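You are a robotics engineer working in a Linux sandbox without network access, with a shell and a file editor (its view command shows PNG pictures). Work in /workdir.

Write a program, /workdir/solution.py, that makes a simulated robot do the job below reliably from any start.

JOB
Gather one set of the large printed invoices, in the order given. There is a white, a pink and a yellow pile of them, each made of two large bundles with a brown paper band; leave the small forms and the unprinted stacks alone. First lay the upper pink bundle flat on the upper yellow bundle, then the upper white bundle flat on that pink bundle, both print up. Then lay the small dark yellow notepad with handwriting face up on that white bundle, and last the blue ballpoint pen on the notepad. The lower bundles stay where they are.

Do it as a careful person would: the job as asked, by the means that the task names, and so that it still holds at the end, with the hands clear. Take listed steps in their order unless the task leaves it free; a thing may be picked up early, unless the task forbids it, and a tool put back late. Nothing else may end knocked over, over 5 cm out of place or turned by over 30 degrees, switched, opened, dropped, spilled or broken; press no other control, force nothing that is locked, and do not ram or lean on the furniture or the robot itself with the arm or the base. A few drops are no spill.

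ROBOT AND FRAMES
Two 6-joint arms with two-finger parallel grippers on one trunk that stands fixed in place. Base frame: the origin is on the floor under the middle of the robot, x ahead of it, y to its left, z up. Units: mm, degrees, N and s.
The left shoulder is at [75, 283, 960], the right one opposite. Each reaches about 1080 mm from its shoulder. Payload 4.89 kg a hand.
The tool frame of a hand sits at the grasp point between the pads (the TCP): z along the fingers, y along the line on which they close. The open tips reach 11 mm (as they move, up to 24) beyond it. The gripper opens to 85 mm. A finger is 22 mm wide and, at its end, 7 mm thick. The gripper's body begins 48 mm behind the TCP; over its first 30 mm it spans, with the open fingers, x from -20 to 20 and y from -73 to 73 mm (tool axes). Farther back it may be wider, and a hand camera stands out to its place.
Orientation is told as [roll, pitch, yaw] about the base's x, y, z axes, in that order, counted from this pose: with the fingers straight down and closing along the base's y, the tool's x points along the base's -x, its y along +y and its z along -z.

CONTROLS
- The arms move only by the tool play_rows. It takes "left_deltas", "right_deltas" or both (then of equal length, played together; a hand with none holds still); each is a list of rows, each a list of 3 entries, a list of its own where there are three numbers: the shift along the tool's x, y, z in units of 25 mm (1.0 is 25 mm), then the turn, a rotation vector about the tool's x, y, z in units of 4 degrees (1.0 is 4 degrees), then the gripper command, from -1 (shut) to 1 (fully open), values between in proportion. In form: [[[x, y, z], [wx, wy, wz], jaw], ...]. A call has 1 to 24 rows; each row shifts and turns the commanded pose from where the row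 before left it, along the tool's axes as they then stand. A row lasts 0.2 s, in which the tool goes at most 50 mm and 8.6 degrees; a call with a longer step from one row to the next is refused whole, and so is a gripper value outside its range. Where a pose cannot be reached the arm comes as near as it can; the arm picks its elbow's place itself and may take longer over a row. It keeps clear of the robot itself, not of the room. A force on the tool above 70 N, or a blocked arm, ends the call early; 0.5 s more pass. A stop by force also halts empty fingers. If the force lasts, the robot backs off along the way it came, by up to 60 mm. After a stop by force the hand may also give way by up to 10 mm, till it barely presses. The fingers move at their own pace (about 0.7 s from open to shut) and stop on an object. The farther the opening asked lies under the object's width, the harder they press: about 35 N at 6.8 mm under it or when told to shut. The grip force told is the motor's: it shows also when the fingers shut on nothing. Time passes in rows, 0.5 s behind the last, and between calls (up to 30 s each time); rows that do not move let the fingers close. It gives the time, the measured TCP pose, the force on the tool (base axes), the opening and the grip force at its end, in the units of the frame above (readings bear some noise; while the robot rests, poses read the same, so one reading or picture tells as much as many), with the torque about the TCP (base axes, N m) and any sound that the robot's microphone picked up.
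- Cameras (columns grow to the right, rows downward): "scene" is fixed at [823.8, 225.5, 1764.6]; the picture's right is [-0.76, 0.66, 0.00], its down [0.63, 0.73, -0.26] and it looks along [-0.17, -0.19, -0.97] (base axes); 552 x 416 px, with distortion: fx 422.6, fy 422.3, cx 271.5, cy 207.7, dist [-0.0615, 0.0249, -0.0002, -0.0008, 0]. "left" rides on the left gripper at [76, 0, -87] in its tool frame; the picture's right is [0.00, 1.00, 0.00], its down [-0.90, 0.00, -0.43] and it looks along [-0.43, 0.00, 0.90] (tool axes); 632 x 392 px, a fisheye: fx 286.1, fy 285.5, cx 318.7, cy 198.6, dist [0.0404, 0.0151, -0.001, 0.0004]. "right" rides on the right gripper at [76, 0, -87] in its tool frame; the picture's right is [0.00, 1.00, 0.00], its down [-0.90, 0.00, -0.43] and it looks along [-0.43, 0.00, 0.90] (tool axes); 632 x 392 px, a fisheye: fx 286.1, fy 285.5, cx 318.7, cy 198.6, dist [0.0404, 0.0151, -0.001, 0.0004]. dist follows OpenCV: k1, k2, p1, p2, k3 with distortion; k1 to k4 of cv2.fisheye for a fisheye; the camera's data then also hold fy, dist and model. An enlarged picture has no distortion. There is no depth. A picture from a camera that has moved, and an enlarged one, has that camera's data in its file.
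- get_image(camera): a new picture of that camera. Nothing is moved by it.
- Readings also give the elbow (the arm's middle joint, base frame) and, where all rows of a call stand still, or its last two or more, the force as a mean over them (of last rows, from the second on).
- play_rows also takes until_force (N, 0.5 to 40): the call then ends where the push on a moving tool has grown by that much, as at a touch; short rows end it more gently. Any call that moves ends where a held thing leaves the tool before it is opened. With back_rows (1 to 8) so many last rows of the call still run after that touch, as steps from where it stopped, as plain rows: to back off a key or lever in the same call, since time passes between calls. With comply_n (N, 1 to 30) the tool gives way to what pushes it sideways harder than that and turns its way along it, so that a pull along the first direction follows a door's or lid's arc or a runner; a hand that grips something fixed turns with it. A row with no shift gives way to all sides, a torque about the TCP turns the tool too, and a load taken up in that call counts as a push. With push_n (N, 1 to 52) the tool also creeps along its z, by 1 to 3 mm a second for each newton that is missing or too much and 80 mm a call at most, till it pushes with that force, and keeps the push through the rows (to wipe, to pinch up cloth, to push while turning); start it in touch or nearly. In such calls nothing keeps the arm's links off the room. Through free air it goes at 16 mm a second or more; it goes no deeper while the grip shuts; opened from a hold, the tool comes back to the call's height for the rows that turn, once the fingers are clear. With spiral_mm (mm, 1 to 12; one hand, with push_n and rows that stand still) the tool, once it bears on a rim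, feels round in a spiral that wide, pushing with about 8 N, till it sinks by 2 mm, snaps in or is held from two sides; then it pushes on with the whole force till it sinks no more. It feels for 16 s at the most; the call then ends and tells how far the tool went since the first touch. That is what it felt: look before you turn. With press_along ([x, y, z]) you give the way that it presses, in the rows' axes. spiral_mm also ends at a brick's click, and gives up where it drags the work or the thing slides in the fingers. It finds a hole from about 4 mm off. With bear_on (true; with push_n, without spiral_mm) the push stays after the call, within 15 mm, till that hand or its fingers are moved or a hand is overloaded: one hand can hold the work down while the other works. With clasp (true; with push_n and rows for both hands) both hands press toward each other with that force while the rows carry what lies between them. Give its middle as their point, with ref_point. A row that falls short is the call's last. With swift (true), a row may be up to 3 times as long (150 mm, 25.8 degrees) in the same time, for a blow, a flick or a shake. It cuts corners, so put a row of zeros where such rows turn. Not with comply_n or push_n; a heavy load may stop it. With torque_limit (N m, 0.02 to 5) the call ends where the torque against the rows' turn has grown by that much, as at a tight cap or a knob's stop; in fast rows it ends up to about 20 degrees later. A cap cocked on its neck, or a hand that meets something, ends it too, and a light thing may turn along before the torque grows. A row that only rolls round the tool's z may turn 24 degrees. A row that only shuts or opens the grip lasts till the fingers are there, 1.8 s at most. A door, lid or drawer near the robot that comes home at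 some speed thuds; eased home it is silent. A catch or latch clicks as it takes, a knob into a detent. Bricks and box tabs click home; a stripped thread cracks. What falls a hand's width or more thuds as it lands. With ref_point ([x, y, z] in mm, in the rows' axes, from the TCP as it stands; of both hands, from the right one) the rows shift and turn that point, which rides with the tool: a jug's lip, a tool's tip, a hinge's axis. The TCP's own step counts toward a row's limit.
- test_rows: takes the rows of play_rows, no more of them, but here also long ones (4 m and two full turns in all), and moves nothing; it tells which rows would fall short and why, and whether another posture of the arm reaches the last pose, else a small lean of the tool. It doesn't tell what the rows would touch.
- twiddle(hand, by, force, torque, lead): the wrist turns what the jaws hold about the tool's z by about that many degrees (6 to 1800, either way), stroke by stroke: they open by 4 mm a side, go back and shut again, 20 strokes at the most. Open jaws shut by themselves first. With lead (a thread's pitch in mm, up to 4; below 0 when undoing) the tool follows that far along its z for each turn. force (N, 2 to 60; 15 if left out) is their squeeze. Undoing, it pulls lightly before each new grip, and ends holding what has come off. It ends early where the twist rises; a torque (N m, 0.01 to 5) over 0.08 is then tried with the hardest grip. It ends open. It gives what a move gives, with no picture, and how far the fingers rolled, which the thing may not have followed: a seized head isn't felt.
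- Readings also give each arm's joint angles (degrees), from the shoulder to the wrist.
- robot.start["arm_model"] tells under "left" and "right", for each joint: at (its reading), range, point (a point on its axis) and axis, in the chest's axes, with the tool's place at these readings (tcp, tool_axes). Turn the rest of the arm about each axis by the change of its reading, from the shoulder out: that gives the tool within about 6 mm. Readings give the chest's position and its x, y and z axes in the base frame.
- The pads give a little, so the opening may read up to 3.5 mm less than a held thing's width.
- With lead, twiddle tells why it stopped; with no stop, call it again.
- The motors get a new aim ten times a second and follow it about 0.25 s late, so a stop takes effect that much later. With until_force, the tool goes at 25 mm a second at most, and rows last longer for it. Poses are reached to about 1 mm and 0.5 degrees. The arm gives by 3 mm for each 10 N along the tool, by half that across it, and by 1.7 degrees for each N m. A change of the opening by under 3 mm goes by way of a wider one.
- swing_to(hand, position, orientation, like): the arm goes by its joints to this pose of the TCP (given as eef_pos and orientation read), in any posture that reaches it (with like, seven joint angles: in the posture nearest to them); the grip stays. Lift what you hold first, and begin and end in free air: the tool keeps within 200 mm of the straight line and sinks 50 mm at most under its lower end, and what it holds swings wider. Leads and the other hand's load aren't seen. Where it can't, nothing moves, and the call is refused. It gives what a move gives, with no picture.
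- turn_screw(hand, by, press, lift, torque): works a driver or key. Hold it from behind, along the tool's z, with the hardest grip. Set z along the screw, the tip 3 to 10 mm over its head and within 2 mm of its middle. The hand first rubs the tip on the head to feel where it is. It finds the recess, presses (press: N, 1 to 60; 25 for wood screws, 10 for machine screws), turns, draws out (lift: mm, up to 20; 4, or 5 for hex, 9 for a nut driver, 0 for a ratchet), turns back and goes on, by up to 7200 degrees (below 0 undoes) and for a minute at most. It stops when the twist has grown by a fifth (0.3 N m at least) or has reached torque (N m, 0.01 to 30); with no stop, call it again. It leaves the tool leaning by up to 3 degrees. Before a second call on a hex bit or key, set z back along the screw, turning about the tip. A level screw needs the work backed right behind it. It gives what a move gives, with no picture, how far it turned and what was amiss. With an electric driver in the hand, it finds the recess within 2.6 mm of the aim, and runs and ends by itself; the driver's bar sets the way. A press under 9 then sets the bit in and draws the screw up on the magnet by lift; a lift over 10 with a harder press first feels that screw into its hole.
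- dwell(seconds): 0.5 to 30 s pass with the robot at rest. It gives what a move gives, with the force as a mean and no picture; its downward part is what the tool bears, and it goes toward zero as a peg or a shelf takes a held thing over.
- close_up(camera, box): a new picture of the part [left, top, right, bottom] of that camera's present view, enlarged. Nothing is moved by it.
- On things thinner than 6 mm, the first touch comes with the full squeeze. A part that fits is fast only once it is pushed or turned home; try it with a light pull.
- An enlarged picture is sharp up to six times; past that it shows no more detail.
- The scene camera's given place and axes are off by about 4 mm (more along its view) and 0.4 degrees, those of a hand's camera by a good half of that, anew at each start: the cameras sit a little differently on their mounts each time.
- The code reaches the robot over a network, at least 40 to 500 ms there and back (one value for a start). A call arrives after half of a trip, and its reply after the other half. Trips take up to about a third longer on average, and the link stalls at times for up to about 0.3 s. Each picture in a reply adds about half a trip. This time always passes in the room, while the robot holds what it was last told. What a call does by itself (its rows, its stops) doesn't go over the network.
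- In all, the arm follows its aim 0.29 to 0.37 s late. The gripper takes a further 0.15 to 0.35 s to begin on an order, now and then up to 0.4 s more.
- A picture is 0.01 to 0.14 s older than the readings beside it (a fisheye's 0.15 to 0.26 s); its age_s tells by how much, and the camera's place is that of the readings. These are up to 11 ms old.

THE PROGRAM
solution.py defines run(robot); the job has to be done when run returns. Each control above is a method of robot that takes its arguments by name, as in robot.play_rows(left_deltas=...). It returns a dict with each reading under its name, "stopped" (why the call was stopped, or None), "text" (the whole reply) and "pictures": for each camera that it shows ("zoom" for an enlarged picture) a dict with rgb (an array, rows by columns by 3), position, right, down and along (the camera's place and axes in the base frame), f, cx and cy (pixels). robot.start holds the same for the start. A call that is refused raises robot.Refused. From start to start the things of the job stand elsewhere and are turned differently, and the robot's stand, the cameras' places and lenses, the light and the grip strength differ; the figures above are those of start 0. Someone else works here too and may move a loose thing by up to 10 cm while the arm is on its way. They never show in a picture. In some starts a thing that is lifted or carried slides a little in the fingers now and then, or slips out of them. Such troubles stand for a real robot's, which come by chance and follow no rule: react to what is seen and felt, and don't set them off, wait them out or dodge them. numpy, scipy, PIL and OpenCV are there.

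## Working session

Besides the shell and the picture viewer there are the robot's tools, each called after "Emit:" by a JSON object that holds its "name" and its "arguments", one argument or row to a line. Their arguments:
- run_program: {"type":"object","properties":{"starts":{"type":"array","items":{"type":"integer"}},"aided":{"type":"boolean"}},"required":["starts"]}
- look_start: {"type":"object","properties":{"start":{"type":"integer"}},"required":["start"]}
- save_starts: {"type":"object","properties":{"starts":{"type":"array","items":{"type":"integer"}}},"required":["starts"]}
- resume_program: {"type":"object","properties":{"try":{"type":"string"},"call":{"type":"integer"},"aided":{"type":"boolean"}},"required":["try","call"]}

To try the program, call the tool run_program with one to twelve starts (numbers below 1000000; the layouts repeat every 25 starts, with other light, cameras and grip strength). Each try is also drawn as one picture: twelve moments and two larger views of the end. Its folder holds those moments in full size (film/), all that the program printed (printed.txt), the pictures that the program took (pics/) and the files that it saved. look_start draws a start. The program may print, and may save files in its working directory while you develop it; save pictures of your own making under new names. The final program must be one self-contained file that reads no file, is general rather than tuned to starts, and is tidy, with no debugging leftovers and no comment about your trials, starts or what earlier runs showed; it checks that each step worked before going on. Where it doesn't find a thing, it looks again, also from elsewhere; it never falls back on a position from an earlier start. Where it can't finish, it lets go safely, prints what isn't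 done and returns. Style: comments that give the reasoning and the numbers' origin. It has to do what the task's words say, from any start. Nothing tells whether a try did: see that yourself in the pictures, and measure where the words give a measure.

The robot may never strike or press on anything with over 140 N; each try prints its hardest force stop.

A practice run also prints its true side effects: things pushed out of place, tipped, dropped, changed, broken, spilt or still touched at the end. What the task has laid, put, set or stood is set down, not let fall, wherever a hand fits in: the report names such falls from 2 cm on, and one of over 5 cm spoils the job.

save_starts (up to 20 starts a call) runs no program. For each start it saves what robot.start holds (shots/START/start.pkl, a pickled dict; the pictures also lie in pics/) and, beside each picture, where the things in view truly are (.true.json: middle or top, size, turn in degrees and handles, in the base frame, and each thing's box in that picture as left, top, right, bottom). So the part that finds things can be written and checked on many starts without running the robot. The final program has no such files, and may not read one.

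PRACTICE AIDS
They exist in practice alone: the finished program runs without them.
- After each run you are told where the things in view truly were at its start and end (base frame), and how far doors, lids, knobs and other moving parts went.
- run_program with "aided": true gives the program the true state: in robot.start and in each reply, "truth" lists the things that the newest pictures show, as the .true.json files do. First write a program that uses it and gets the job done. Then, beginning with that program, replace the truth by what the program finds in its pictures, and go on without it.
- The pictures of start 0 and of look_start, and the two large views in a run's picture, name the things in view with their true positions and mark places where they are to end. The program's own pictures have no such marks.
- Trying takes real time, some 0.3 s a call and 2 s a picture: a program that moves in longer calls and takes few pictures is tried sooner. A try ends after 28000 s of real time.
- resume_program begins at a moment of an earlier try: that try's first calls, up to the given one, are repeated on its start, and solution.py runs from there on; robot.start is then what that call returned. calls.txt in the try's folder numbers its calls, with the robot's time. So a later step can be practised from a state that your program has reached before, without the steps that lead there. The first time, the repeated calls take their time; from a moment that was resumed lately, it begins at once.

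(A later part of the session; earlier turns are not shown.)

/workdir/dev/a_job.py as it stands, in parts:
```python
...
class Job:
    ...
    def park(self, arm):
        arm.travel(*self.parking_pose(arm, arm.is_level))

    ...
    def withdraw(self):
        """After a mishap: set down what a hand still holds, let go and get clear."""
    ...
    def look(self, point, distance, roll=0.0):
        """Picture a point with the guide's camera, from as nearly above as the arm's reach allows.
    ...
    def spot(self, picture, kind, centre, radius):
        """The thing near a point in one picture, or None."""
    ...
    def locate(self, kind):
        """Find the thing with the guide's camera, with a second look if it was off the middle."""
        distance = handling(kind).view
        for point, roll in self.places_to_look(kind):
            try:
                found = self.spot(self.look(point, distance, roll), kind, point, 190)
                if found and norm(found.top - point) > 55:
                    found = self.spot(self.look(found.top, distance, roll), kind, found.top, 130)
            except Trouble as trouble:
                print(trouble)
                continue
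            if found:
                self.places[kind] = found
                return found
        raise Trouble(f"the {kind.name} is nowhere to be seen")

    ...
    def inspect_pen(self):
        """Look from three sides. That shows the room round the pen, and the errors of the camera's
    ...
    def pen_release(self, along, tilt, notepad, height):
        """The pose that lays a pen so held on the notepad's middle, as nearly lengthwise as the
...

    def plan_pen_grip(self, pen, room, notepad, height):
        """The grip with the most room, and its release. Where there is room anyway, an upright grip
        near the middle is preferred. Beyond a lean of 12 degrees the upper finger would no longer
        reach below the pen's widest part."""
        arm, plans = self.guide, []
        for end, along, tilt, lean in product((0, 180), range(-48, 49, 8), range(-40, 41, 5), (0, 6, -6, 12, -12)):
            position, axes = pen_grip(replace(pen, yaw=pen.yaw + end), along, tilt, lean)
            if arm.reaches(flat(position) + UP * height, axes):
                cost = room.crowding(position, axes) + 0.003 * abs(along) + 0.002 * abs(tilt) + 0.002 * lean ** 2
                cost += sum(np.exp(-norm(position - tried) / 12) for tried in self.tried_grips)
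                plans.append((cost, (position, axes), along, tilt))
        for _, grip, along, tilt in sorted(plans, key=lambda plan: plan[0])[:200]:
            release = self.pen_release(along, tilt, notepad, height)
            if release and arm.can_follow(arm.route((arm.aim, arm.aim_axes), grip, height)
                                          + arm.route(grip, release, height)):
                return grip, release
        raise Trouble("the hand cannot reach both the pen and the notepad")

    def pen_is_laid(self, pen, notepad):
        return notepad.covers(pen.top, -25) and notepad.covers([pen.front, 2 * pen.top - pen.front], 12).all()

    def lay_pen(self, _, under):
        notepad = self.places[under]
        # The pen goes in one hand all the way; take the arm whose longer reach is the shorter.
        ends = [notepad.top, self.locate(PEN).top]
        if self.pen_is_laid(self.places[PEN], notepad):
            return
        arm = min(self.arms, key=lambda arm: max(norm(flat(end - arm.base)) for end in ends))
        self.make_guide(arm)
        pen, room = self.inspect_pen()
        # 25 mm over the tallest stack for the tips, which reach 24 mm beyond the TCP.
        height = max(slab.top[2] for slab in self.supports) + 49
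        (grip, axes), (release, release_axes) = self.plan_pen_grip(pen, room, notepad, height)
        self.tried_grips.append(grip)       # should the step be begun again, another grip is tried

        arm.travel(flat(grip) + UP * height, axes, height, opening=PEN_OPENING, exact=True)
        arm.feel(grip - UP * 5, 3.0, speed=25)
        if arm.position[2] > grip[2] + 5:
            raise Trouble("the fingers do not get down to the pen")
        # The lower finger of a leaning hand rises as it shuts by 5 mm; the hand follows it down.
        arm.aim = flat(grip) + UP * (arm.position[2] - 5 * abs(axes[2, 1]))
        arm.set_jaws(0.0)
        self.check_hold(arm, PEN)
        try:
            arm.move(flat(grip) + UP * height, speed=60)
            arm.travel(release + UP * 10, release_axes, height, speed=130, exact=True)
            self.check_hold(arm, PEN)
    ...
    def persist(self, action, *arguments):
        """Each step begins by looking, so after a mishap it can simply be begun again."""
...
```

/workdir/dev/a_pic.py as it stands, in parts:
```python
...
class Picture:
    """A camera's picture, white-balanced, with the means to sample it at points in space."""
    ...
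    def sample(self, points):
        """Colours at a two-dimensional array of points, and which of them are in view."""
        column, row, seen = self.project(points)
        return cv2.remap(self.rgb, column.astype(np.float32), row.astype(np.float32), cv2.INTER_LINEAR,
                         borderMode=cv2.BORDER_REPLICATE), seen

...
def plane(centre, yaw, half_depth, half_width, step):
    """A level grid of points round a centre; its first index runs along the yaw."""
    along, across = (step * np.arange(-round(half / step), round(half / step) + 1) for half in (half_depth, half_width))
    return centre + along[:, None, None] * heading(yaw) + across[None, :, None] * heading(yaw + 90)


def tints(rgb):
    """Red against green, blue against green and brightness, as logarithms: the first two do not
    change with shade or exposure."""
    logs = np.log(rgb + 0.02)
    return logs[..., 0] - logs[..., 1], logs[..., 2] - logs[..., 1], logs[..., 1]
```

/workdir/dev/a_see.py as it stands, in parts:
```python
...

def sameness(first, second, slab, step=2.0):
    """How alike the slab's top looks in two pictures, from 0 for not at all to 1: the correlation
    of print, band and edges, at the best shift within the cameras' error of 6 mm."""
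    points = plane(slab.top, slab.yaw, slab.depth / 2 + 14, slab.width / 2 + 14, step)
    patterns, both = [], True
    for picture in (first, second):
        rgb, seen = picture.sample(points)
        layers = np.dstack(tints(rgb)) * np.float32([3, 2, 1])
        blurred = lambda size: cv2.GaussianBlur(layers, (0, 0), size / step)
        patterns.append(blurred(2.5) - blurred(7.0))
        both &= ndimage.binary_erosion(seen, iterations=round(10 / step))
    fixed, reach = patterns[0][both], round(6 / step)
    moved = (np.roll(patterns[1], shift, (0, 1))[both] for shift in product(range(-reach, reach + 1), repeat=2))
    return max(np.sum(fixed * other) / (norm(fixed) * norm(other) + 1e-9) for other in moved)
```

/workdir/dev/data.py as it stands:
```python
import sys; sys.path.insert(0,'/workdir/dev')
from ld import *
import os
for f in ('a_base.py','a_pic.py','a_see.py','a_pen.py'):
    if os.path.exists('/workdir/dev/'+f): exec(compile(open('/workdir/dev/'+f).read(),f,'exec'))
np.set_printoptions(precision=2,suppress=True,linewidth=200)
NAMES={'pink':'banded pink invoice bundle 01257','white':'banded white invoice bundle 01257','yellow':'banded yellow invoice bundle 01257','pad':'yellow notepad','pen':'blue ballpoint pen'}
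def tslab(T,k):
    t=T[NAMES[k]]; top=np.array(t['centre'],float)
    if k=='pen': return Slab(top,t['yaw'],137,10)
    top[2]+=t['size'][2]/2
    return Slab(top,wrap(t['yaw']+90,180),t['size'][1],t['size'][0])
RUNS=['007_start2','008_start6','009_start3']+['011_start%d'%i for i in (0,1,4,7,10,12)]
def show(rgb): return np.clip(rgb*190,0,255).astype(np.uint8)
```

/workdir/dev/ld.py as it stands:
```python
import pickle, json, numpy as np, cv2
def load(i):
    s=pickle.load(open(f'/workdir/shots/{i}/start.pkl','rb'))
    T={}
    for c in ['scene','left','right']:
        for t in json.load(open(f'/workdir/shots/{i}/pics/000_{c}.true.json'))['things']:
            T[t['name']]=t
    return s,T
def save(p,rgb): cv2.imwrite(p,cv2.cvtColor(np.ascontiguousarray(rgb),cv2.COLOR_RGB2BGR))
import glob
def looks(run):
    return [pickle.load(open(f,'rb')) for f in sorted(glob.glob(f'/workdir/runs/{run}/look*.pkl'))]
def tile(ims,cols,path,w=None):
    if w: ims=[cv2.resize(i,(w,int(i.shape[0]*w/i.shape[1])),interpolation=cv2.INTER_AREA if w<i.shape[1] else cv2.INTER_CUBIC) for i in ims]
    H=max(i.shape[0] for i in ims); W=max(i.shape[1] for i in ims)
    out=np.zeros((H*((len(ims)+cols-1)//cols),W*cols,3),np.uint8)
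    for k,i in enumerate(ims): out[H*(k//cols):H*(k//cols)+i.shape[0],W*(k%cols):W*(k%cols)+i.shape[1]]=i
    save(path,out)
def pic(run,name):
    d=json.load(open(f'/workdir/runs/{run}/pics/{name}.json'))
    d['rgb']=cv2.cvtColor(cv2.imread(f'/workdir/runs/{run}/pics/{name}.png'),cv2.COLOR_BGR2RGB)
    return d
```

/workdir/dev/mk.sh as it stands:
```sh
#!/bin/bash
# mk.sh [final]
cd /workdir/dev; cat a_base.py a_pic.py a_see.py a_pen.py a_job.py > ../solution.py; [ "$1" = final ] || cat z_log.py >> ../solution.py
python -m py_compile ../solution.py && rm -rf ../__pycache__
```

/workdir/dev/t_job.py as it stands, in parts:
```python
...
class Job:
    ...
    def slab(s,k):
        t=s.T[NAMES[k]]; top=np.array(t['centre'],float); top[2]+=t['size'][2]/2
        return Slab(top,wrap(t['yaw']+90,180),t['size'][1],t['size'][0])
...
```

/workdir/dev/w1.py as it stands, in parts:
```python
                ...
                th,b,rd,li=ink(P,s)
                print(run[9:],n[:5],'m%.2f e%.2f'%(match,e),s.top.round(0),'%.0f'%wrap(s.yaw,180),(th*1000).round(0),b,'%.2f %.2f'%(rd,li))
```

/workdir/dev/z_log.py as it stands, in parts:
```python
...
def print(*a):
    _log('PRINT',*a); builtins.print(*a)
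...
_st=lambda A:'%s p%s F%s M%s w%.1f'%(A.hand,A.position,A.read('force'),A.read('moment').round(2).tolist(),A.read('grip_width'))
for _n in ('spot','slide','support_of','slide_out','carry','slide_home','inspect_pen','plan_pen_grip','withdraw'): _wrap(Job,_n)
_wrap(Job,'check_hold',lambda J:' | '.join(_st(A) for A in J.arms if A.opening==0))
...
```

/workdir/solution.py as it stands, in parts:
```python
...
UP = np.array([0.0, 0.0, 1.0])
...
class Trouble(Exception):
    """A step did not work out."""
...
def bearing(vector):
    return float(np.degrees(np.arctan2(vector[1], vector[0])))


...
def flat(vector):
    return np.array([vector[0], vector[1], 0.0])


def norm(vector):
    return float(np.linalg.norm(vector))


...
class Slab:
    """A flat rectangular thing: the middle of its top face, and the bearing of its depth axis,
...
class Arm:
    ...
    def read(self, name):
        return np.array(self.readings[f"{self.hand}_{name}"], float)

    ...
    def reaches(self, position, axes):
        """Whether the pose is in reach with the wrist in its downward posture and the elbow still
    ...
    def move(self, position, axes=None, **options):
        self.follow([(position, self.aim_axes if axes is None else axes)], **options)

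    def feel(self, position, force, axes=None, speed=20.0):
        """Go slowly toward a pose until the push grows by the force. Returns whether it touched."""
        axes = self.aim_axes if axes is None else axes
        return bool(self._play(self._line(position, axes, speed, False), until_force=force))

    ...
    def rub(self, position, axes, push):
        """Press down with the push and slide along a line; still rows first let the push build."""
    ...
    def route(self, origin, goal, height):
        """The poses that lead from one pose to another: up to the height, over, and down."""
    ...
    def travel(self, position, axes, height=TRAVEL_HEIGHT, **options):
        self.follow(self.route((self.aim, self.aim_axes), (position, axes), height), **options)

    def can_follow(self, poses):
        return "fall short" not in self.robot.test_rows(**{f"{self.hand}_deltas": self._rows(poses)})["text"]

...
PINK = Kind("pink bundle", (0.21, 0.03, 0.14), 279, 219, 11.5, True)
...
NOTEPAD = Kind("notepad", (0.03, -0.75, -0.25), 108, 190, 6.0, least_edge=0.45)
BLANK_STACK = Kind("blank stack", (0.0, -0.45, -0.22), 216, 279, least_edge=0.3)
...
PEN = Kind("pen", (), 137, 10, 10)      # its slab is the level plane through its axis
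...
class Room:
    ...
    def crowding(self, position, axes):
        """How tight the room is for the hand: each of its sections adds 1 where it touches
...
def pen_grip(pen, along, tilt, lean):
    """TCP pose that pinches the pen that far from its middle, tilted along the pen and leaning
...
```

```bash
cd /workdir/dev; python - <<'E'
s=open('a_job.py').read()
old=s[s.index("    def plan_pen_grip("):s.index("    def pen_is_laid(")]
new='''    def plan_pen_grip(self, pen, room, notepad, height):
        """The grip with the most room, and its release. Where there is room anyway, an upright grip
        near the middle is preferred. Beyond 40 mm from the middle a pad may pinch the conical tip
        and shoot the pen away; beyond a lean of 12 degrees the upper finger would no longer reach
        below the pen's widest part."""
        arm, plans = self.guide, []
        for end, along, tilt, lean in product((0, 180), range(-40, 41, 8), range(-40, 41, 5), (0, 6, -6, 12, -12)):
            position, axes = pen_grip(replace(pen, yaw=pen.yaw + end), along, tilt, lean)
            if arm.reaches(flat(position) + UP * height, axes):
                cost = room.crowding(position, axes) + 0.003 * abs(along) + 0.002 * abs(tilt) + 0.002 * lean ** 2
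                cost += sum(np.exp(-norm(position - tried) / 12) for tried in self.tried_grips) / 4
                plans.append((cost, (position, axes), along, tilt))
        for _, grip, along, tilt in sorted(plans, key=lambda plan: plan[0])[:200]:
            release = self.pen_release(along, tilt, notepad, height)
            if release and arm.can_follow(arm.route((arm.aim, arm.aim_axes), grip, height)
                                          + arm.route(grip, release, height)):
                return grip, release
        raise Trouble("the hand cannot reach both the pen and the notepad")

    def roll_pen(self, pen, room, height):
        """Roll the pen toward the open under a fingertip. Turned across the pen, the hand is 40 mm
        wide, not 130, so it gets in close beside a wall. The pen rolls half as far as the finger
        goes, so it is taken 4 mm ahead of the fingertip's middle and stays under it for 20 mm."""
        arm = self.guide
        away = min((pen.side, -pen.side),
                   key=lambda side: room.crowding(*pen_grip(replace(pen, top=pen.top + side * 20), 0, 0, 0)))
        crest = replace(pen, top=pen.top + UP * PEN.thickness - away * 4, yaw=bearing(-away))
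        presses = [(room.crowding(*pose) + 0.01 * abs(lean), pose)
                   for end, tilt, lean in product((0, 180), (-10, 0, 10), range(-35, 36, 5))
                   for pose in [pen_grip(replace(crest, yaw=crest.yaw + end), 0, tilt, lean)]
                   if arm.reaches(flat(pose[0]) + UP * height, pose[1])]
        if not presses:
            raise Trouble("the hand cannot reach the pen")
        _, (position, axes) = min(presses, key=lambda press: press[0])
        arm.travel(flat(position) + UP * height, axes, height, opening=4.0, exact=True)
        if arm.feel(position - UP * 6, 2.5, speed=25) and arm.position[2] < position[2] + 5:
            arm.aim = flat(position) + UP * arm.position[2]
            arm.rub(arm.aim + away * 20, axes, 4.0)
        arm.move(flat(arm.aim) + UP * height, speed=60)

'''
s=s.replace(old,new)
old=s[s.index("        pen, room = self.inspect_pen()\n"):s.index("        self.tried_grips.append(grip)")]
new='''        # 25 mm over the tallest stack for the tips, which reach 24 mm beyond the TCP.
        height = max(slab.top[2] for slab in self.supports) + 49
        for rolls_left in (3, 2, 1, 0):
            pen, room = self.inspect_pen()
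            (grip, axes), (release, release_axes) = self.plan_pen_grip(pen, room, notepad, height)
            if room.crowding(grip, axes) < 0.35 or not rolls_left:      # some 6 mm of room all round
                break
            self.roll_pen(pen, room, height)
'''
s=s.replace(old,new)
s=s.replace('''            if found and norm(found.top - point) > 55:
                    found = self.spot(self.look(found.top, distance, roll), kind, found.top, 130)
''','''            for _ in range(3):
                    if found and norm(found.top - point) > 20:
                        point = found.top
                        found = self.spot(self.look(point, distance, roll), kind, point, 130)
''')
s=s.replace("with a second look if it was off the middle.","and look again until it is where the look was aimed.")
open('a_job.py','w').write(s)
s=open('z_log.py').read()
s=s.replace("'plan_pen_grip','withdraw'","'plan_pen_grip','roll_pen','withdraw'")
open('z_log.py','w').write(s)
E
sed -n '/def locate/,/def survey/p' a_job.py
cat > mkpen.py <<'E'
# resume harness for the pen step:  mkpen.py START  (call = left arm just swung to down posture)
import sys,pickle,numpy as np,subprocess
from ld import *
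i=int(sys.argv[1]); s,T=load(i%25)
sh=np.array(T['yellow notepad']['centre'][:2])-[925,51]
subprocess.run(['/workdir/dev/mk.sh'])
am={h:{k:np.array(v).tolist() for k,v in m.items()} for h,m in s['arm_model'].items()}
open('/workdir/solution.py','a').write(f'''
def run(robot):
    robot.start.update(robot.dwell(seconds=0.5)); robot.start['arm_model']={{h:{{k:np.array(v) for k,v in m.items()}} for h,m in {am}.items()}}
    robot.start['chest position']=np.array([0,0,960.])
    job=Job(robot); sh=np.array({sh.tolist()}+[0])
    S=lambda p,y,k:Slab(np.array(p)+sh,y,k.depth,k.width)
    job.left_behind=[S([697,14,772],1,PINK),S([700,240,772.5],0,PINK)]
    job.places[NOTEPAD]=S([690,-260,811.6],-4.5,NOTEPAD)
    job.supports=job.left_behind+[S([688,-261,806],-5,PINK),S([1000,1,839],1.5,BLANK_STACK),job.places[NOTEPAD]]
    job.places[PEN]=Slab(np.array({T['blue ballpoint pen']['centre']}),0,137,10)
    job.park(job.carrier)
    job.persist(job.lay_pen,PEN,NOTEPAD)
    job.withdraw()
''')
E
python mkpen.py 9
```

```text
    def locate(self, kind):
        """Find the thing with the guide's camera, and look again until it is where the look was aimed."""
        distance = handling(kind).view
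        for point, roll in self.places_to_look(kind):
            try:
                found = self.spot(self.look(point, distance, roll), kind, point, 190)
                for _ in range(3):
                    if found and norm(found.top - point) > 20:
                        point = found.top
                        found = self.spot(self.look(point, distance, roll), kind, point, 130)
            except Trouble as trouble:
                print(trouble)
                continue
            if found:
                self.places[kind] = found
                return found
        raise Trouble(f"the {kind.name} is nowhere to be seen")

    def survey(self):
```

Emit:
{"name": "resume_program", "arguments": {
  "try": "014_start9",
  "call": 148
}}

```text
start 9: the program ran to its end; ended at 483 s after 42 calls; force stops 0; side effects: none; picture: runs/015_start9/film.png
truly, at the start (base frame, mm): banded pink invoice bundle 01257 middle [696.0, 13.0, 777.0], turned -89.0 degrees; banded yellow invoice bundle 01257 middle [688.0, -263.0, 777.0], turned -96.0 degrees; banded white invoice bundle 01257 middle [702.0, 241.0, 778.0], turned -90.0 degrees; yellow notepad middle [925.0, 51.0, 842.0], turned -90.0 degrees; blue ballpoint pen middle [927.0, 184.0, 766.0], turned 178.0 degrees; banded yellow invoice bundle 01401 middle [689.0, -262.0, 766.0], turned -96.0 degrees; banded pink invoice bundle 01401 middle [698.0, 14.0, 766.0], turned -89.0 degrees; banded white invoice bundle 01401 middle [700.0, 240.0, 766.0], turned -90.0 degrees; gathered invoice stack middle [705.0, -518.0, 784.0], turned -96.0 degrees; gathered invoice stack middle [698.0, -512.0, 768.0], turned -97.0 degrees; face-down pink sheet 01248 middle [712.0, -524.0, 793.0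], its own corners [[563.0, -618.0, 793.0], [583.0, -403.0, 793.0], [861.0, -430.0, 793.0], [840.0, -645.0, 793.0]], 100% lying open; face-down pink sheet 01249 middle [703.0, -553.0, 794.0], its own corners [[543.0, -627.0, 794.0], [591.0, -417.0, 794.0], [863.0, -479.0, 794.0], [814.0, -690.0, 792.0]], 100% lying open; face-down yellow sheet 01249 middle [716.0, -547.0, 794.0], its own corners [[556.0, -621.0, 794.0], [604.0, -411.0, 793.0], [876.0, -473.0, 793.0], [827.0, -684.0, 792.0]], 100% lying open
truly, at the end (base frame, mm): banded pink invoice bundle 01257 middle [690.0, -262.0, 788.0], turned -95.0 degrees; banded yellow invoice bundle 01257 middle [689.0, -263.0, 777.0], turned -95.0 degrees; banded white invoice bundle 01257 middle [691.0, -262.0, 800.0], turned -95.0 degrees; yellow notepad middle [692.0, -262.0, 809.0], turned -95.0 degrees; blue ballpoint pen middle [692.0, -259.0, 816.0], turned 86.0 degrees; blank white slip stack middle [672.0, -709.0, 776.0], turned -98.0 degrees; black rag middle [610.0, -828.0, 772.0], its own corners [[540.0, -875.0, 763.0], [681.0, -871.0, 764.0], [672.0, -780.0, 761.0], [537.0, -789.0, 757.0]], 66% lying open; banded white invoice bundle 01401 middle [700.0, 240.0, 766.0], turned -90.0 degrees; topmost face-down pink sheet 01250 middle [721.0, -620.0, 794.0], its own corners [[559.0, -691.0, 793.0], [612.0, -482.0, 795.0], [882.0, -549.0, 794.0], [830.0, -759.0, 790.0]], 100% lying open; face-down yellow sheet 01250 middle [720.0, -619.0, 794.0], its own corners [[559.0, -690.0, 793.0], [611.0, -481.0, 795.0], [882.0, -548.0, 794.0], [830.0, -758.0, 790.0]], 100% lying open; face-down white sheet 01250 middle [720.0, -618.0, 794.0], its own corners [[558.0, -689.0, 793.0], [611.0, -480.0, 794.0], [881.0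, -547.0, 793.0], [829.0, -757.0, 789.0]], 100% lying open; face-down pink sheet 01249 middle [703.0, -553.0, 794.0], its own corners [[543.0, -627.0, 794.0], [591.0, -417.0, 794.0], [863.0, -479.0, 794.0], [814.0, -690.0, 792.0]], 100% lying open; face-down white sheet 01249 middle [718.0, -580.0, 793.0], its own corners [[563.0, -665.0, 793.0], [597.0, -452.0, 793.0], [873.0, -495.0, 793.0], [839.0, -709.0, 791.0]], 100% lying open; face-down yellow sheet 01249 middle [716.0, -547.0, 794.0], its own corners [[556.0, -621.0, 794.0], [604.0, -411.0, 793.0], [876.0, -473.0, 793.0], [827.0, -684.0, 792.0]], 100% lying open; red rag middle [578.0, -933.0, 770.0], its own corners [[564.0, -862.0, 762.0], [569.0, -1004.0, 762.0], [598.0, -999.0, 765.0], [596.0, -867.0, 766.0]], 68% lying open; face-down pink sheet 01248 middle [712.0, -524.0, 793.0], its own corners [[563.0, -618.0, 793.0], [583.0, -403.0, 793.0], [861.0, -430.0, 793.0], [840.0, -645.0, 793.0]], 100% lying open
```

```bash
cd /workdir; grep -v '    fit' runs/015_start9/log.txt | grep -v 'spot\|plan_pen' | cut -c1-175; cd dev; python - <<'E'
from data import *
r='015_start9'
N=sorted(f[:-4] for f in os.listdir(f'/workdir/runs/{r}/pics') if f.endswith('left.png'))
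print(N)
ims=[]
for n in N:
    P=Picture(pic(r,n),True)
    ims.append(show(P.sample(plane(np.array([930,200,765.]),180,110,90,.7)[:,::-1])[0]))
tile(ims[:12],6,'/tmp/a.png')
E
```

```text
397 inspect_pen () -> (S([926.9 184.4 765.8] -2.0), ) 
397 crowding 0.89
413 feel ([925.  184.7 791.5], 2.5) -> True left p[926.6 182.4 795.2] F[-0.4  0.3  1.8] M[-0.01, 0.0, 0.0] w4.2
416 rub ([925.7 204.7 795.2], z[0.08, -0.18, -0.98], 4.0) -> None left p[927.2 203.2 793.6] F[-0.8  0.2  3.1] M[-0.03, 0.03, 0.04] w4.2
419 roll_pen (S([926.9 184.4 765.8] -2.0), , 888.0) -> None 
436 inspect_pen () -> (S([927.8 194.9 765.8] -2.0), ) 
436 crowding 0.35
449 feel ([873.9 199.2 783.1], 3.0) -> True left p[873.7 197.5 787.5] F[ 0.7 -0.5  1.2] M[0.04, 0.0, -0.02] w19.6
451 set_jaws (0.0) -> 10.6 left p[873.6 197.6 787.5] F[-1.3  0.6  0.8] M[0.0, 0.03, 0.05] w10.6
451 check_hold (left, pen) -> None left p[873.6 197.6 787.5] F[-1.3  0.6  0.8] M[0.0, 0.03, 0.05] w10.6
462 check_hold (left, pen) -> None left p[ 694.5 -206.1  847.9] F[ 0.4 -0.1 -0.9] M[-0.01, 0.05, 0.02] w10.6
464 feel ([ 694.2 -206.2  829.8], 2.5) -> True left p[ 694.3 -205.4  839. ] F[0.2 0.2 0.5] M[-0.07, 0.02, 0.03] w10.6
466 set_jaws (30.0) -> 30.0 left p[ 694.2 -205.4  839.1] F[-0.5  1.2 -0.4] M[-0.03, -0.01, -0.02] w30.0
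483 withdraw () -> None 
['188_left', '191_left', '193_left', '196_left', '206_left', '209_left', '212_left', '226_left']
```

View /tmp/a.png

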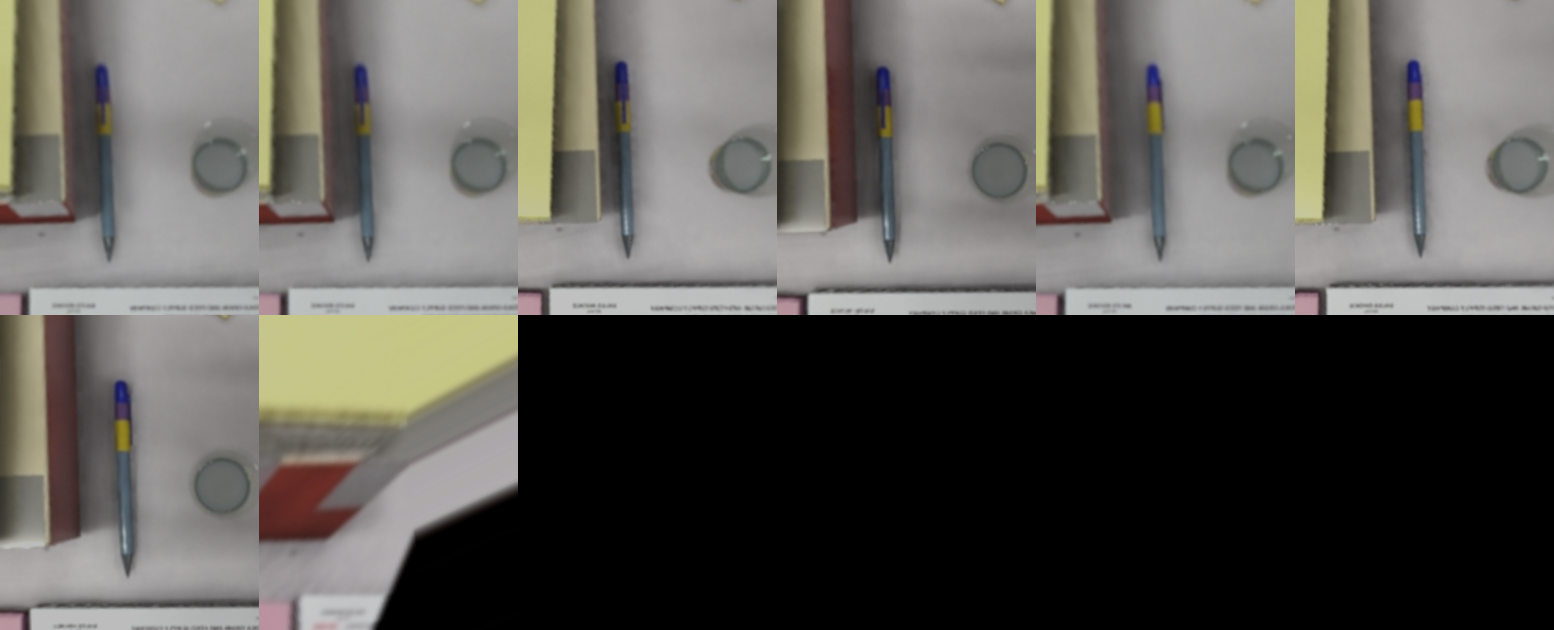

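```bash
cd /workdir/dev; python mkpen.py 9; sed -i 's/< 0.35 or not rolls_left/< 0.01 or not rolls_left/' ../solution.py; cat > w4.py <<'E'
from w1 import *
# sameness: touch pictures vs the look before; negatives by pretending the thing lay elsewhere
for run in ['014_start%d'%i for i in (31,20,18,35,9,13)]:
    names=sorted(f[:-4] for f in os.listdir(f'/workdir/runs/{run}/pics') if f.endswith('.png') and not f.startswith('000'))
    L=[l for l in open(f'/workdir/runs/{run}/log.txt') if ' sameness ' in l]
    pairs=[(names[k-1],n) for k,n in enumerate(names) if 'scene' not in n and pic(run,n)['position'][2]<975 and k]
    assert len(pairs)==len(L),(run,pairs,L)
    out=[]
    for (a,b),l in zip(pairs,L):
        m=re.search(r'S\(\[(.*?)\] (.*?)\)',l); top=np.array([float(x) for x in m.group(1).split()])
        k=NOTEPAD if top[2]>809 else PINK
        out.append((run,a,b,top.tolist(),float(m.group(2)),k is NOTEPAD))
    pickle.dump(out,open(f'/tmp/pairs_{run}.pkl','wb'))
    print(run,[(o[2][:3],l.split()[2]) for o,l in zip(out,L)])
E
python w4.py; python - <<'E'
from w1 import *
ims=[]
for run,ks in (('014_start9',(0,2,4,5)),('014_start13',(4,5))):
    for k in ks:
        _,a,b,top,yaw,n=pickle.load(open(f'/tmp/pairs_{run}.pkl','rb'))[k]
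        for x in (a,b):
            rgb,seen=Picture(pic(run,x),True).sample(plane(np.array(top),yaw+180,150,130,1)[:,::-1])
            ims.append(show(rgb*(.4+.6*seen[...,None])))
tile(ims,6,'/tmp/a.png')
E
```

```text
014_start31 [('060', '0.86'), ('095', '0.77'), ('107', '0.64'), ('141', '0.73'), ('158', '0.67'), ('189', '0.59')]
014_start20 [('020', '0.81'), ('056', '0.77'), ('070', '0.54'), ('106', '0.63'), ('129', '0.68'), ('162', '0.58')]
014_start18 [('027', '0.84'), ('063', '0.63'), ('077', '0.63'), ('112', '0.72'), ('127', '0.71'), ('159', '0.57')]
014_start35 [('021', '0.85'), ('057', '0.61'), ('071', '0.55'), ('107', '0.71'), ('125', '0.32'), ('136', '0.41'), ('166', '0.54')]
014_start9 [('024', '0.85'), ('062', '0.64'), ('076', '0.79'), ('112', '0.68'), ('127', '0.32'), ('138', '0.59'), ('170', '0.58')]
014_start13 [('021', '0.85'), ('058', '0.74'), ('072', '0.62'), ('109', '0.68'), ('124', '0.70'), ('158', '0.55')]
```

Emit:
{"name": "resume_program", "arguments": {
  "try": "014_start9",
  "call": 148
}}

```text
start 9: the program ran to its end; ended at 560 s after 70 calls; force stops 0; side effects: none; picture: runs/016_start9/film.png
truly, at the start (base frame, mm): banded pink invoice bundle 01257 middle [696.0, 13.0, 777.0], turned -89.0 degrees; banded yellow invoice bundle 01257 middle [688.0, -263.0, 777.0], turned -96.0 degrees; banded white invoice bundle 01257 middle [702.0, 241.0, 778.0], turned -90.0 degrees; yellow notepad middle [925.0, 51.0, 842.0], turned -90.0 degrees; blue ballpoint pen middle [927.0, 184.0, 766.0], turned 178.0 degrees; banded yellow invoice bundle 01401 middle [689.0, -262.0, 766.0], turned -96.0 degrees; banded pink invoice bundle 01401 middle [698.0, 14.0, 766.0], turned -89.0 degrees; banded white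 invoice bundle 01401 middle [700.0, 240.0, 766.0], turned -90.0 degrees; gathered invoice stack middle [705.0, -518.0, 784.0], turned -96.0 degrees; gathered invoice stack middle [698.0, -512.0, 768.0], turned -97.0 degrees; face-down pink sheet 01248 middle [712.0, -524.0, 793.0], its own corners [[563.0, -618.0, 793.0], [583.0, -403.0, 793.0], [861.0, -430.0, 793.0], [840.0, -645.0, 793.0]], 100% lying open; face-down pink sheet 01249 middle [703.0, -553.0, 794.0], its own corners [[543.0, -627.0, 794.0], [591.0, -417.0, 794.0], [863.0, -479.0, 794.0], [814.0, -690.0, 792.0]], 100% lying open; face-down yellow sheet 01249 middle [716.0, -547.0, 794.0], its own corners [[556.0, -621.0, 794.0], [604.0, -411.0, 793.0], [876.0, -473.0, 793.0], [827.0, -684.0, 792.0]], 100% lying open
truly, at the end (base frame, mm): banded pink invoice bundle 01257 middle [690.0, -262.0, 788.0], turned -95.0 degrees; banded yellow invoice bundle 01257 middle [689.0, -263.0, 777.0], turned -96.0 degrees; banded white invoice bundle 01257 middle [691.0, -262.0, 800.0], turned -95.0 degrees; yellow notepad middle [693.0, -262.0, 809.0], turned -95.0 degrees; blue ballpoint pen middle [688.0, -260.0, 816.0], turned 85.0 degrees; blank white slip stack middle [672.0, -709.0, 776.0], turned -98.0 degrees; black rag middle [610.0, -828.0, 772.0], its own corners [[540.0, -875.0, 763.0], [681.0, -871.0, 764.0], [672.0, -780.0, 761.0], [537.0, -789.0, 757.0]], 66% lying open; banded white invoice bundle 01401 middle [700.0, 240.0, 766.0], turned -90.0 degrees; topmost face-down pink sheet 01250 middle [721.0, -620.0, 794.0], its own corners [[559.0, -691.0, 793.0], [612.0, -482.0, 795.0], [882.0, -549.0, 794.0], [830.0, -759.0, 790.0]], 100% lying open; face-down yellow sheet 01250 middle [720.0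, -619.0, 794.0], its own corners [[559.0, -690.0, 793.0], [611.0, -481.0, 795.0], [882.0, -548.0, 794.0], [830.0, -758.0, 790.0]], 100% lying open; face-down white sheet 01250 middle [720.0, -618.0, 794.0], its own corners [[558.0, -689.0, 793.0], [611.0, -480.0, 794.0], [881.0, -547.0, 793.0], [829.0, -757.0, 789.0]], 100% lying open; face-down pink sheet 01249 middle [703.0, -553.0, 794.0], its own corners [[543.0, -627.0, 794.0], [591.0, -417.0, 794.0], [863.0, -479.0, 794.0], [814.0, -690.0, 792.0]], 100% lying open; face-down white sheet 01249 middle [718.0, -580.0, 793.0], its own corners [[563.0, -665.0, 793.0], [597.0, -452.0, 793.0], [873.0, -495.0, 793.0], [839.0, -709.0, 791.0]], 100% lying open; face-down yellow sheet 01249 middle [716.0, -547.0, 794.0], its own corners [[556.0, -621.0, 794.0], [604.0, -411.0, 793.0], [876.0, -473.0, 793.0], [827.0, -684.0, 792.0]], 100% lying open; red rag middle [578.0, -933.0, 770.0], its own corners [[564.0, -862.0, 762.0], [569.0, -1004.0, 762.0], [598.0, -999.0, 765.0], [596.0, -867.0, 766.0]], 68% lying open; face-down pink sheet 01248 middle [712.0, -524.0, 793.0], its own corners [[563.0, -618.0, 793.0], [583.0, -403.0, 793.0], [861.0, -430.0, 793.0], [840.0, -645.0, 793.0]], 100% lying open
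```

View /tmp/a.png

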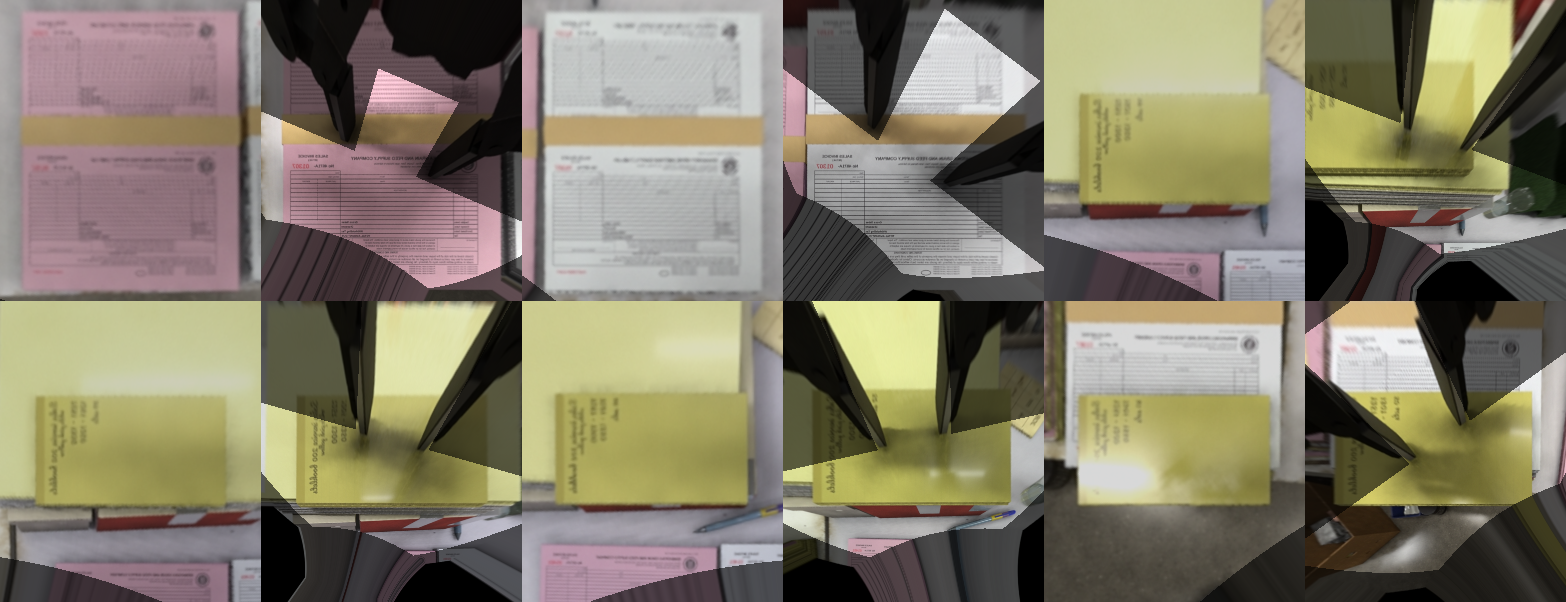

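```bash
cd /workdir; grep -v '    fit' runs/016_start9/log.txt | grep -v 'spot\|plan_pen\|roll_pen' | cut -c1-150 | head -17; cd dev; python - <<'E'
s=open('a_see.py').read()
s=s[:s.index("def sameness(")]+'''def has_moved(before, after, slab, step=2.0):
    """Whether the slab's print, band and edges in one picture match the other picture better at
    some shift of up to 110 mm than within the cameras' error of 8 mm."""
    def pattern(picture, margin):
        rgb, seen = picture.sample(plane(slab.top, slab.yaw, slab.depth / 2 + 8 + margin, slab.width / 2 + 8 + margin, step))
        layers = np.dstack(tints(rgb)) * np.float32([3, 2, 1])
        detail = cv2.GaussianBlur(layers, (0, 0), 2 / step) - cv2.GaussianBlur(layers, (0, 0), 5 / step)
        valid = ndimage.binary_erosion(seen, iterations=round(10 / step), border_value=1)[..., None].repeat(3, axis=2)
        return np.tanh(detail / 0.03) * valid, valid.astype(np.float32)

    (old, old_valid), (new, new_valid) = pattern(before, 0), pattern(after, 110)
    products, old_power, new_power = (cv2.matchTemplate(*pair, cv2.TM_CCORR)
                                      for pair in ((new, old), (new_valid, old ** 2), (new ** 2, old_valid)))
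    match = products / np.sqrt(np.maximum(old_power * new_power, 0) + 1e4)
    near = np.hypot(*(np.indices(match.shape) - 110 / step)) * step <= 8
    global DBG; DBG=(match[near].max(),match[~near].max(),(np.array(np.unravel_index(match.argmax(),match.shape))*step-110),old_power[55,55])
    return match[~near].max() > match[near].max()
'''
open('a_see.py','w').write(s)
E
cat > w5.py <<'E'
from w1 import *
import data
rs=np.random.RandomState(0)
for run in ['014_start%d'%i for i in (31,20,18,35,9,13)]:
    for _,a,b,top,yaw,n in pickle.load(open(f'/tmp/pairs_{run}.pkl','rb')):
        k=NOTEPAD if n else PINK
        A,B=Picture(pic(run,a),True),Picture(pic(run,b),True)
        sl=Slab(np.array(top),yaw,k.depth,k.width)
        r=has_moved(A,B,sl); D=data.DBG
        neg=[]
        for d in ([30,0,0],[60,0,0],[95,0,0],[-50,0,0],[40,50,0]):
            A.position=A.position+d; neg.append(int(has_moved(A,B,replace(sl,top=sl.top+d)))); A.position=A.position-d
        print(run[9:],b[:3],'N' if n else 'B',r,'%.2f %.2f'%D[:2],D[2],'%.0f'%D[3],neg)
E
python w5.py
```

```text
397 inspect_pen () -> (S([926.9 184.4 765.8] -2.0), ) 
397 crowding 0.89
413 feel ([925.  184.7 791.5], 2.5) -> True left p[926.2 182.1 795.2] F[-0.4  0.3  1.6] M[-0.01, 0.0, 0.0] w4.2
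416 rub ([925.7 204.7 795.2], z[0.08, -0.18, -0.98], 4.0) -> None left p[926.8 202.6 793.7] F[-1.   0.1  3. ] M[-0.03, 0.03, 0.02] w4.2
435 inspect_pen () -> (S([927.8 195.2 765.8] -2.0), ) 
435 crowding 0.49
451 feel ([927.8 195.4 790.6], 2.5) -> True left p[927.  195.  794.6] F[-1.   0.7  1.7] M[0.0, 0.0, 0.0] w3.6
454 rub ([928.5 215.4 794.6], z[-0.01, -0.17, -0.98], 4.0) -> None left p[927.7 215.  792.7] F[-0.6 -0.3  0.5] M[-0.02, 0.03, 0.0] w3.6
474 inspect_pen () -> (S([928.3 205.8 765.8] -0.3), ) 
474 crowding 0.21
490 feel ([926.6 201.8 790. ], 2.5) -> True left p[927.4 201.3 794.6] F[-0.9  0.4  1.1] M[-0.02, 0.03, -0.04] w4.0
492 rub ([926.7 221.8 794.6], z[0.09, -0.0, -1.0], 4.0) -> None left p[927.2 220.6 794.1] F[-1.5 -0.2  4.7] M[-0.02, 0.08, 0.02] w4.0
512 inspect_pen () -> (S([928.3 220.4 765.8] -1.0), ) 
512 crowding 0.11
525 feel ([876.2 221.3 782.3], 3.0) -> True left p[875.4 222.1 786.3] F[1.4 0.3 0.7] M[-0.04, -0.02, 0.0] w20.0
528 set_jaws (0.0) -> 9.6 left p[875.3 222.1 786.4] F[ 0.4 -0.5  0.4] M[-0.01, -0.01, 0.01] w9.6
528 check_hold (left, pen) -> None left p[875.3 222.1 786.4] F[ 0.4 -0.5  0.4] M[-0.01, -0.01, 0.01] w9.6
31 060 B False 0.58 0.34 [0. 2.] 2852 [1, 1, 1, 1, 1]
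31 095 B False 0.63 0.37 [ 0. -2.] 3378 [1, 1, 1, 1, 1]
31 107 B False 0.57 0.38 [0. 2.] 2974 [1, 1, 1, 1, 1]
31 141 B False 0.70 0.55 [2. 0.] 4243 [1, 1, 1, 1, 1]
31 158 N False 0.58 0.47 [ 0. -2.] 3169 [1, 1, 1, 1, 1]
31 189 N False 0.55 0.41 [ 0. -2.] 3351 [1, 1, 1, 1, 1]
20 020 B False 0.50 0.30 [0. 0.] 3018 [1, 1, 1, 1, 1]
20 056 B False 0.59 0.40 [ 2. -2.] 3567 [1, 1, 1, 1, 1]
20 070 B False 0.49 0.32 [0. 2.] 3346 [1, 1, 1, 1, 1]
20 106 B False 0.63 0.52 [2. 0.] 4381 [1, 1, 1, 1, 1]
20 129 N False 0.50 0.41 [ 0. -4.] 4052 [1, 1, 1, 1, 1]
20 162 N False 0.52 0.48 [0. 0.] 3460 [1, 1, 1, 1, 1]
18 027 B False 0.51 0.31 [0. 0.] 2795 [1, 1, 1, 1, 1]
18 063 B False 0.51 0.33 [ 2. -2.] 3818 [1, 1, 1, 1, 1]
18 077 B False 0.57 0.42 [0. 2.] 3173 [1, 1, 1, 1, 1]
18 112 B False 0.64 0.52 [2. 0.] 4368 [1, 1, 1, 1, 1]
18 127 N False 0.47 0.38 [ 2. -2.] 4259 [1, 1, 1, 1, 1]
18 159 N False 0.46 0.42 [0. 0.] 3584 [1, 1, 1, 1, 1]
35 021 B False 0.58 0.33 [0. 0.] 2888 [1, 1, 1, 1, 1]
35 057 B False 0.57 0.41 [ 0. -4.] 3529 [1, 1, 1, 1, 1]
35 071 B False 0.51 0.36 [0. 2.] 3265 [1, 1, 1, 1, 1]
35 107 B False 0.70 0.55 [ 0. -2.] 3912 [1, 1, 1, 1, 1]
35 125 N True 0.13 0.33 [ 50. -72.] 3928 [1, 1, 1, 1, 1]
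35 136 N False 0.41 0.36 [-6.  2.] 2801 [1, 1, 1, 1, 1]
35 166 N False 0.46 0.36 [ 0. -2.] 2922 [1, 1, 1, 1, 1]
9 024 B False 0.60 0.31 [2. 0.] 2819 [1, 1, 1, 1, 1]
9 062 B False 0.49 0.26 [2. 0.] 2671 [1, 1, 1, 1, 1]
9 076 B False 0.72 0.61 [2. 4.] 4422 [1, 1, 1, 1, 1]
9 112 B False 0.57 0.38 [2. 0.] 2866 [1, 1, 1, 1, 1]
9 127 N True 0.07 0.30 [ 14. -58.] 4060 [1, 1, 1, 1, 1]
9 138 N False 0.62 0.41 [ 0. -2.] 3356 [1, 1, 1, 1, 1]
9 170 N False 0.53 0.39 [ 2. -2.] 3570 [1, 1, 1, 1, 1]
13 021 B False 0.43 0.31 [2. 0.] 2773 [1, 1, 1, 1, 1]
13 058 B False 0.62 0.43 [ 2. -2.] 3465 [1, 1, 1, 1, 1]
13 072 B False 0.48 0.35 [2. 0.] 2972 [1, 1, 1, 1, 1]
13 109 B False 0.66 0.56 [2. 0.] 4330 [1, 1, 1, 1, 1]
13 124 N False 0.42 0.36 [ 0. -6.] 4150 [1, 1, 1, 1, 1]
13 158 N False 0.46 0.42 [ 0. -2.] 3341 [1, 1, 1, 1, 1]
```

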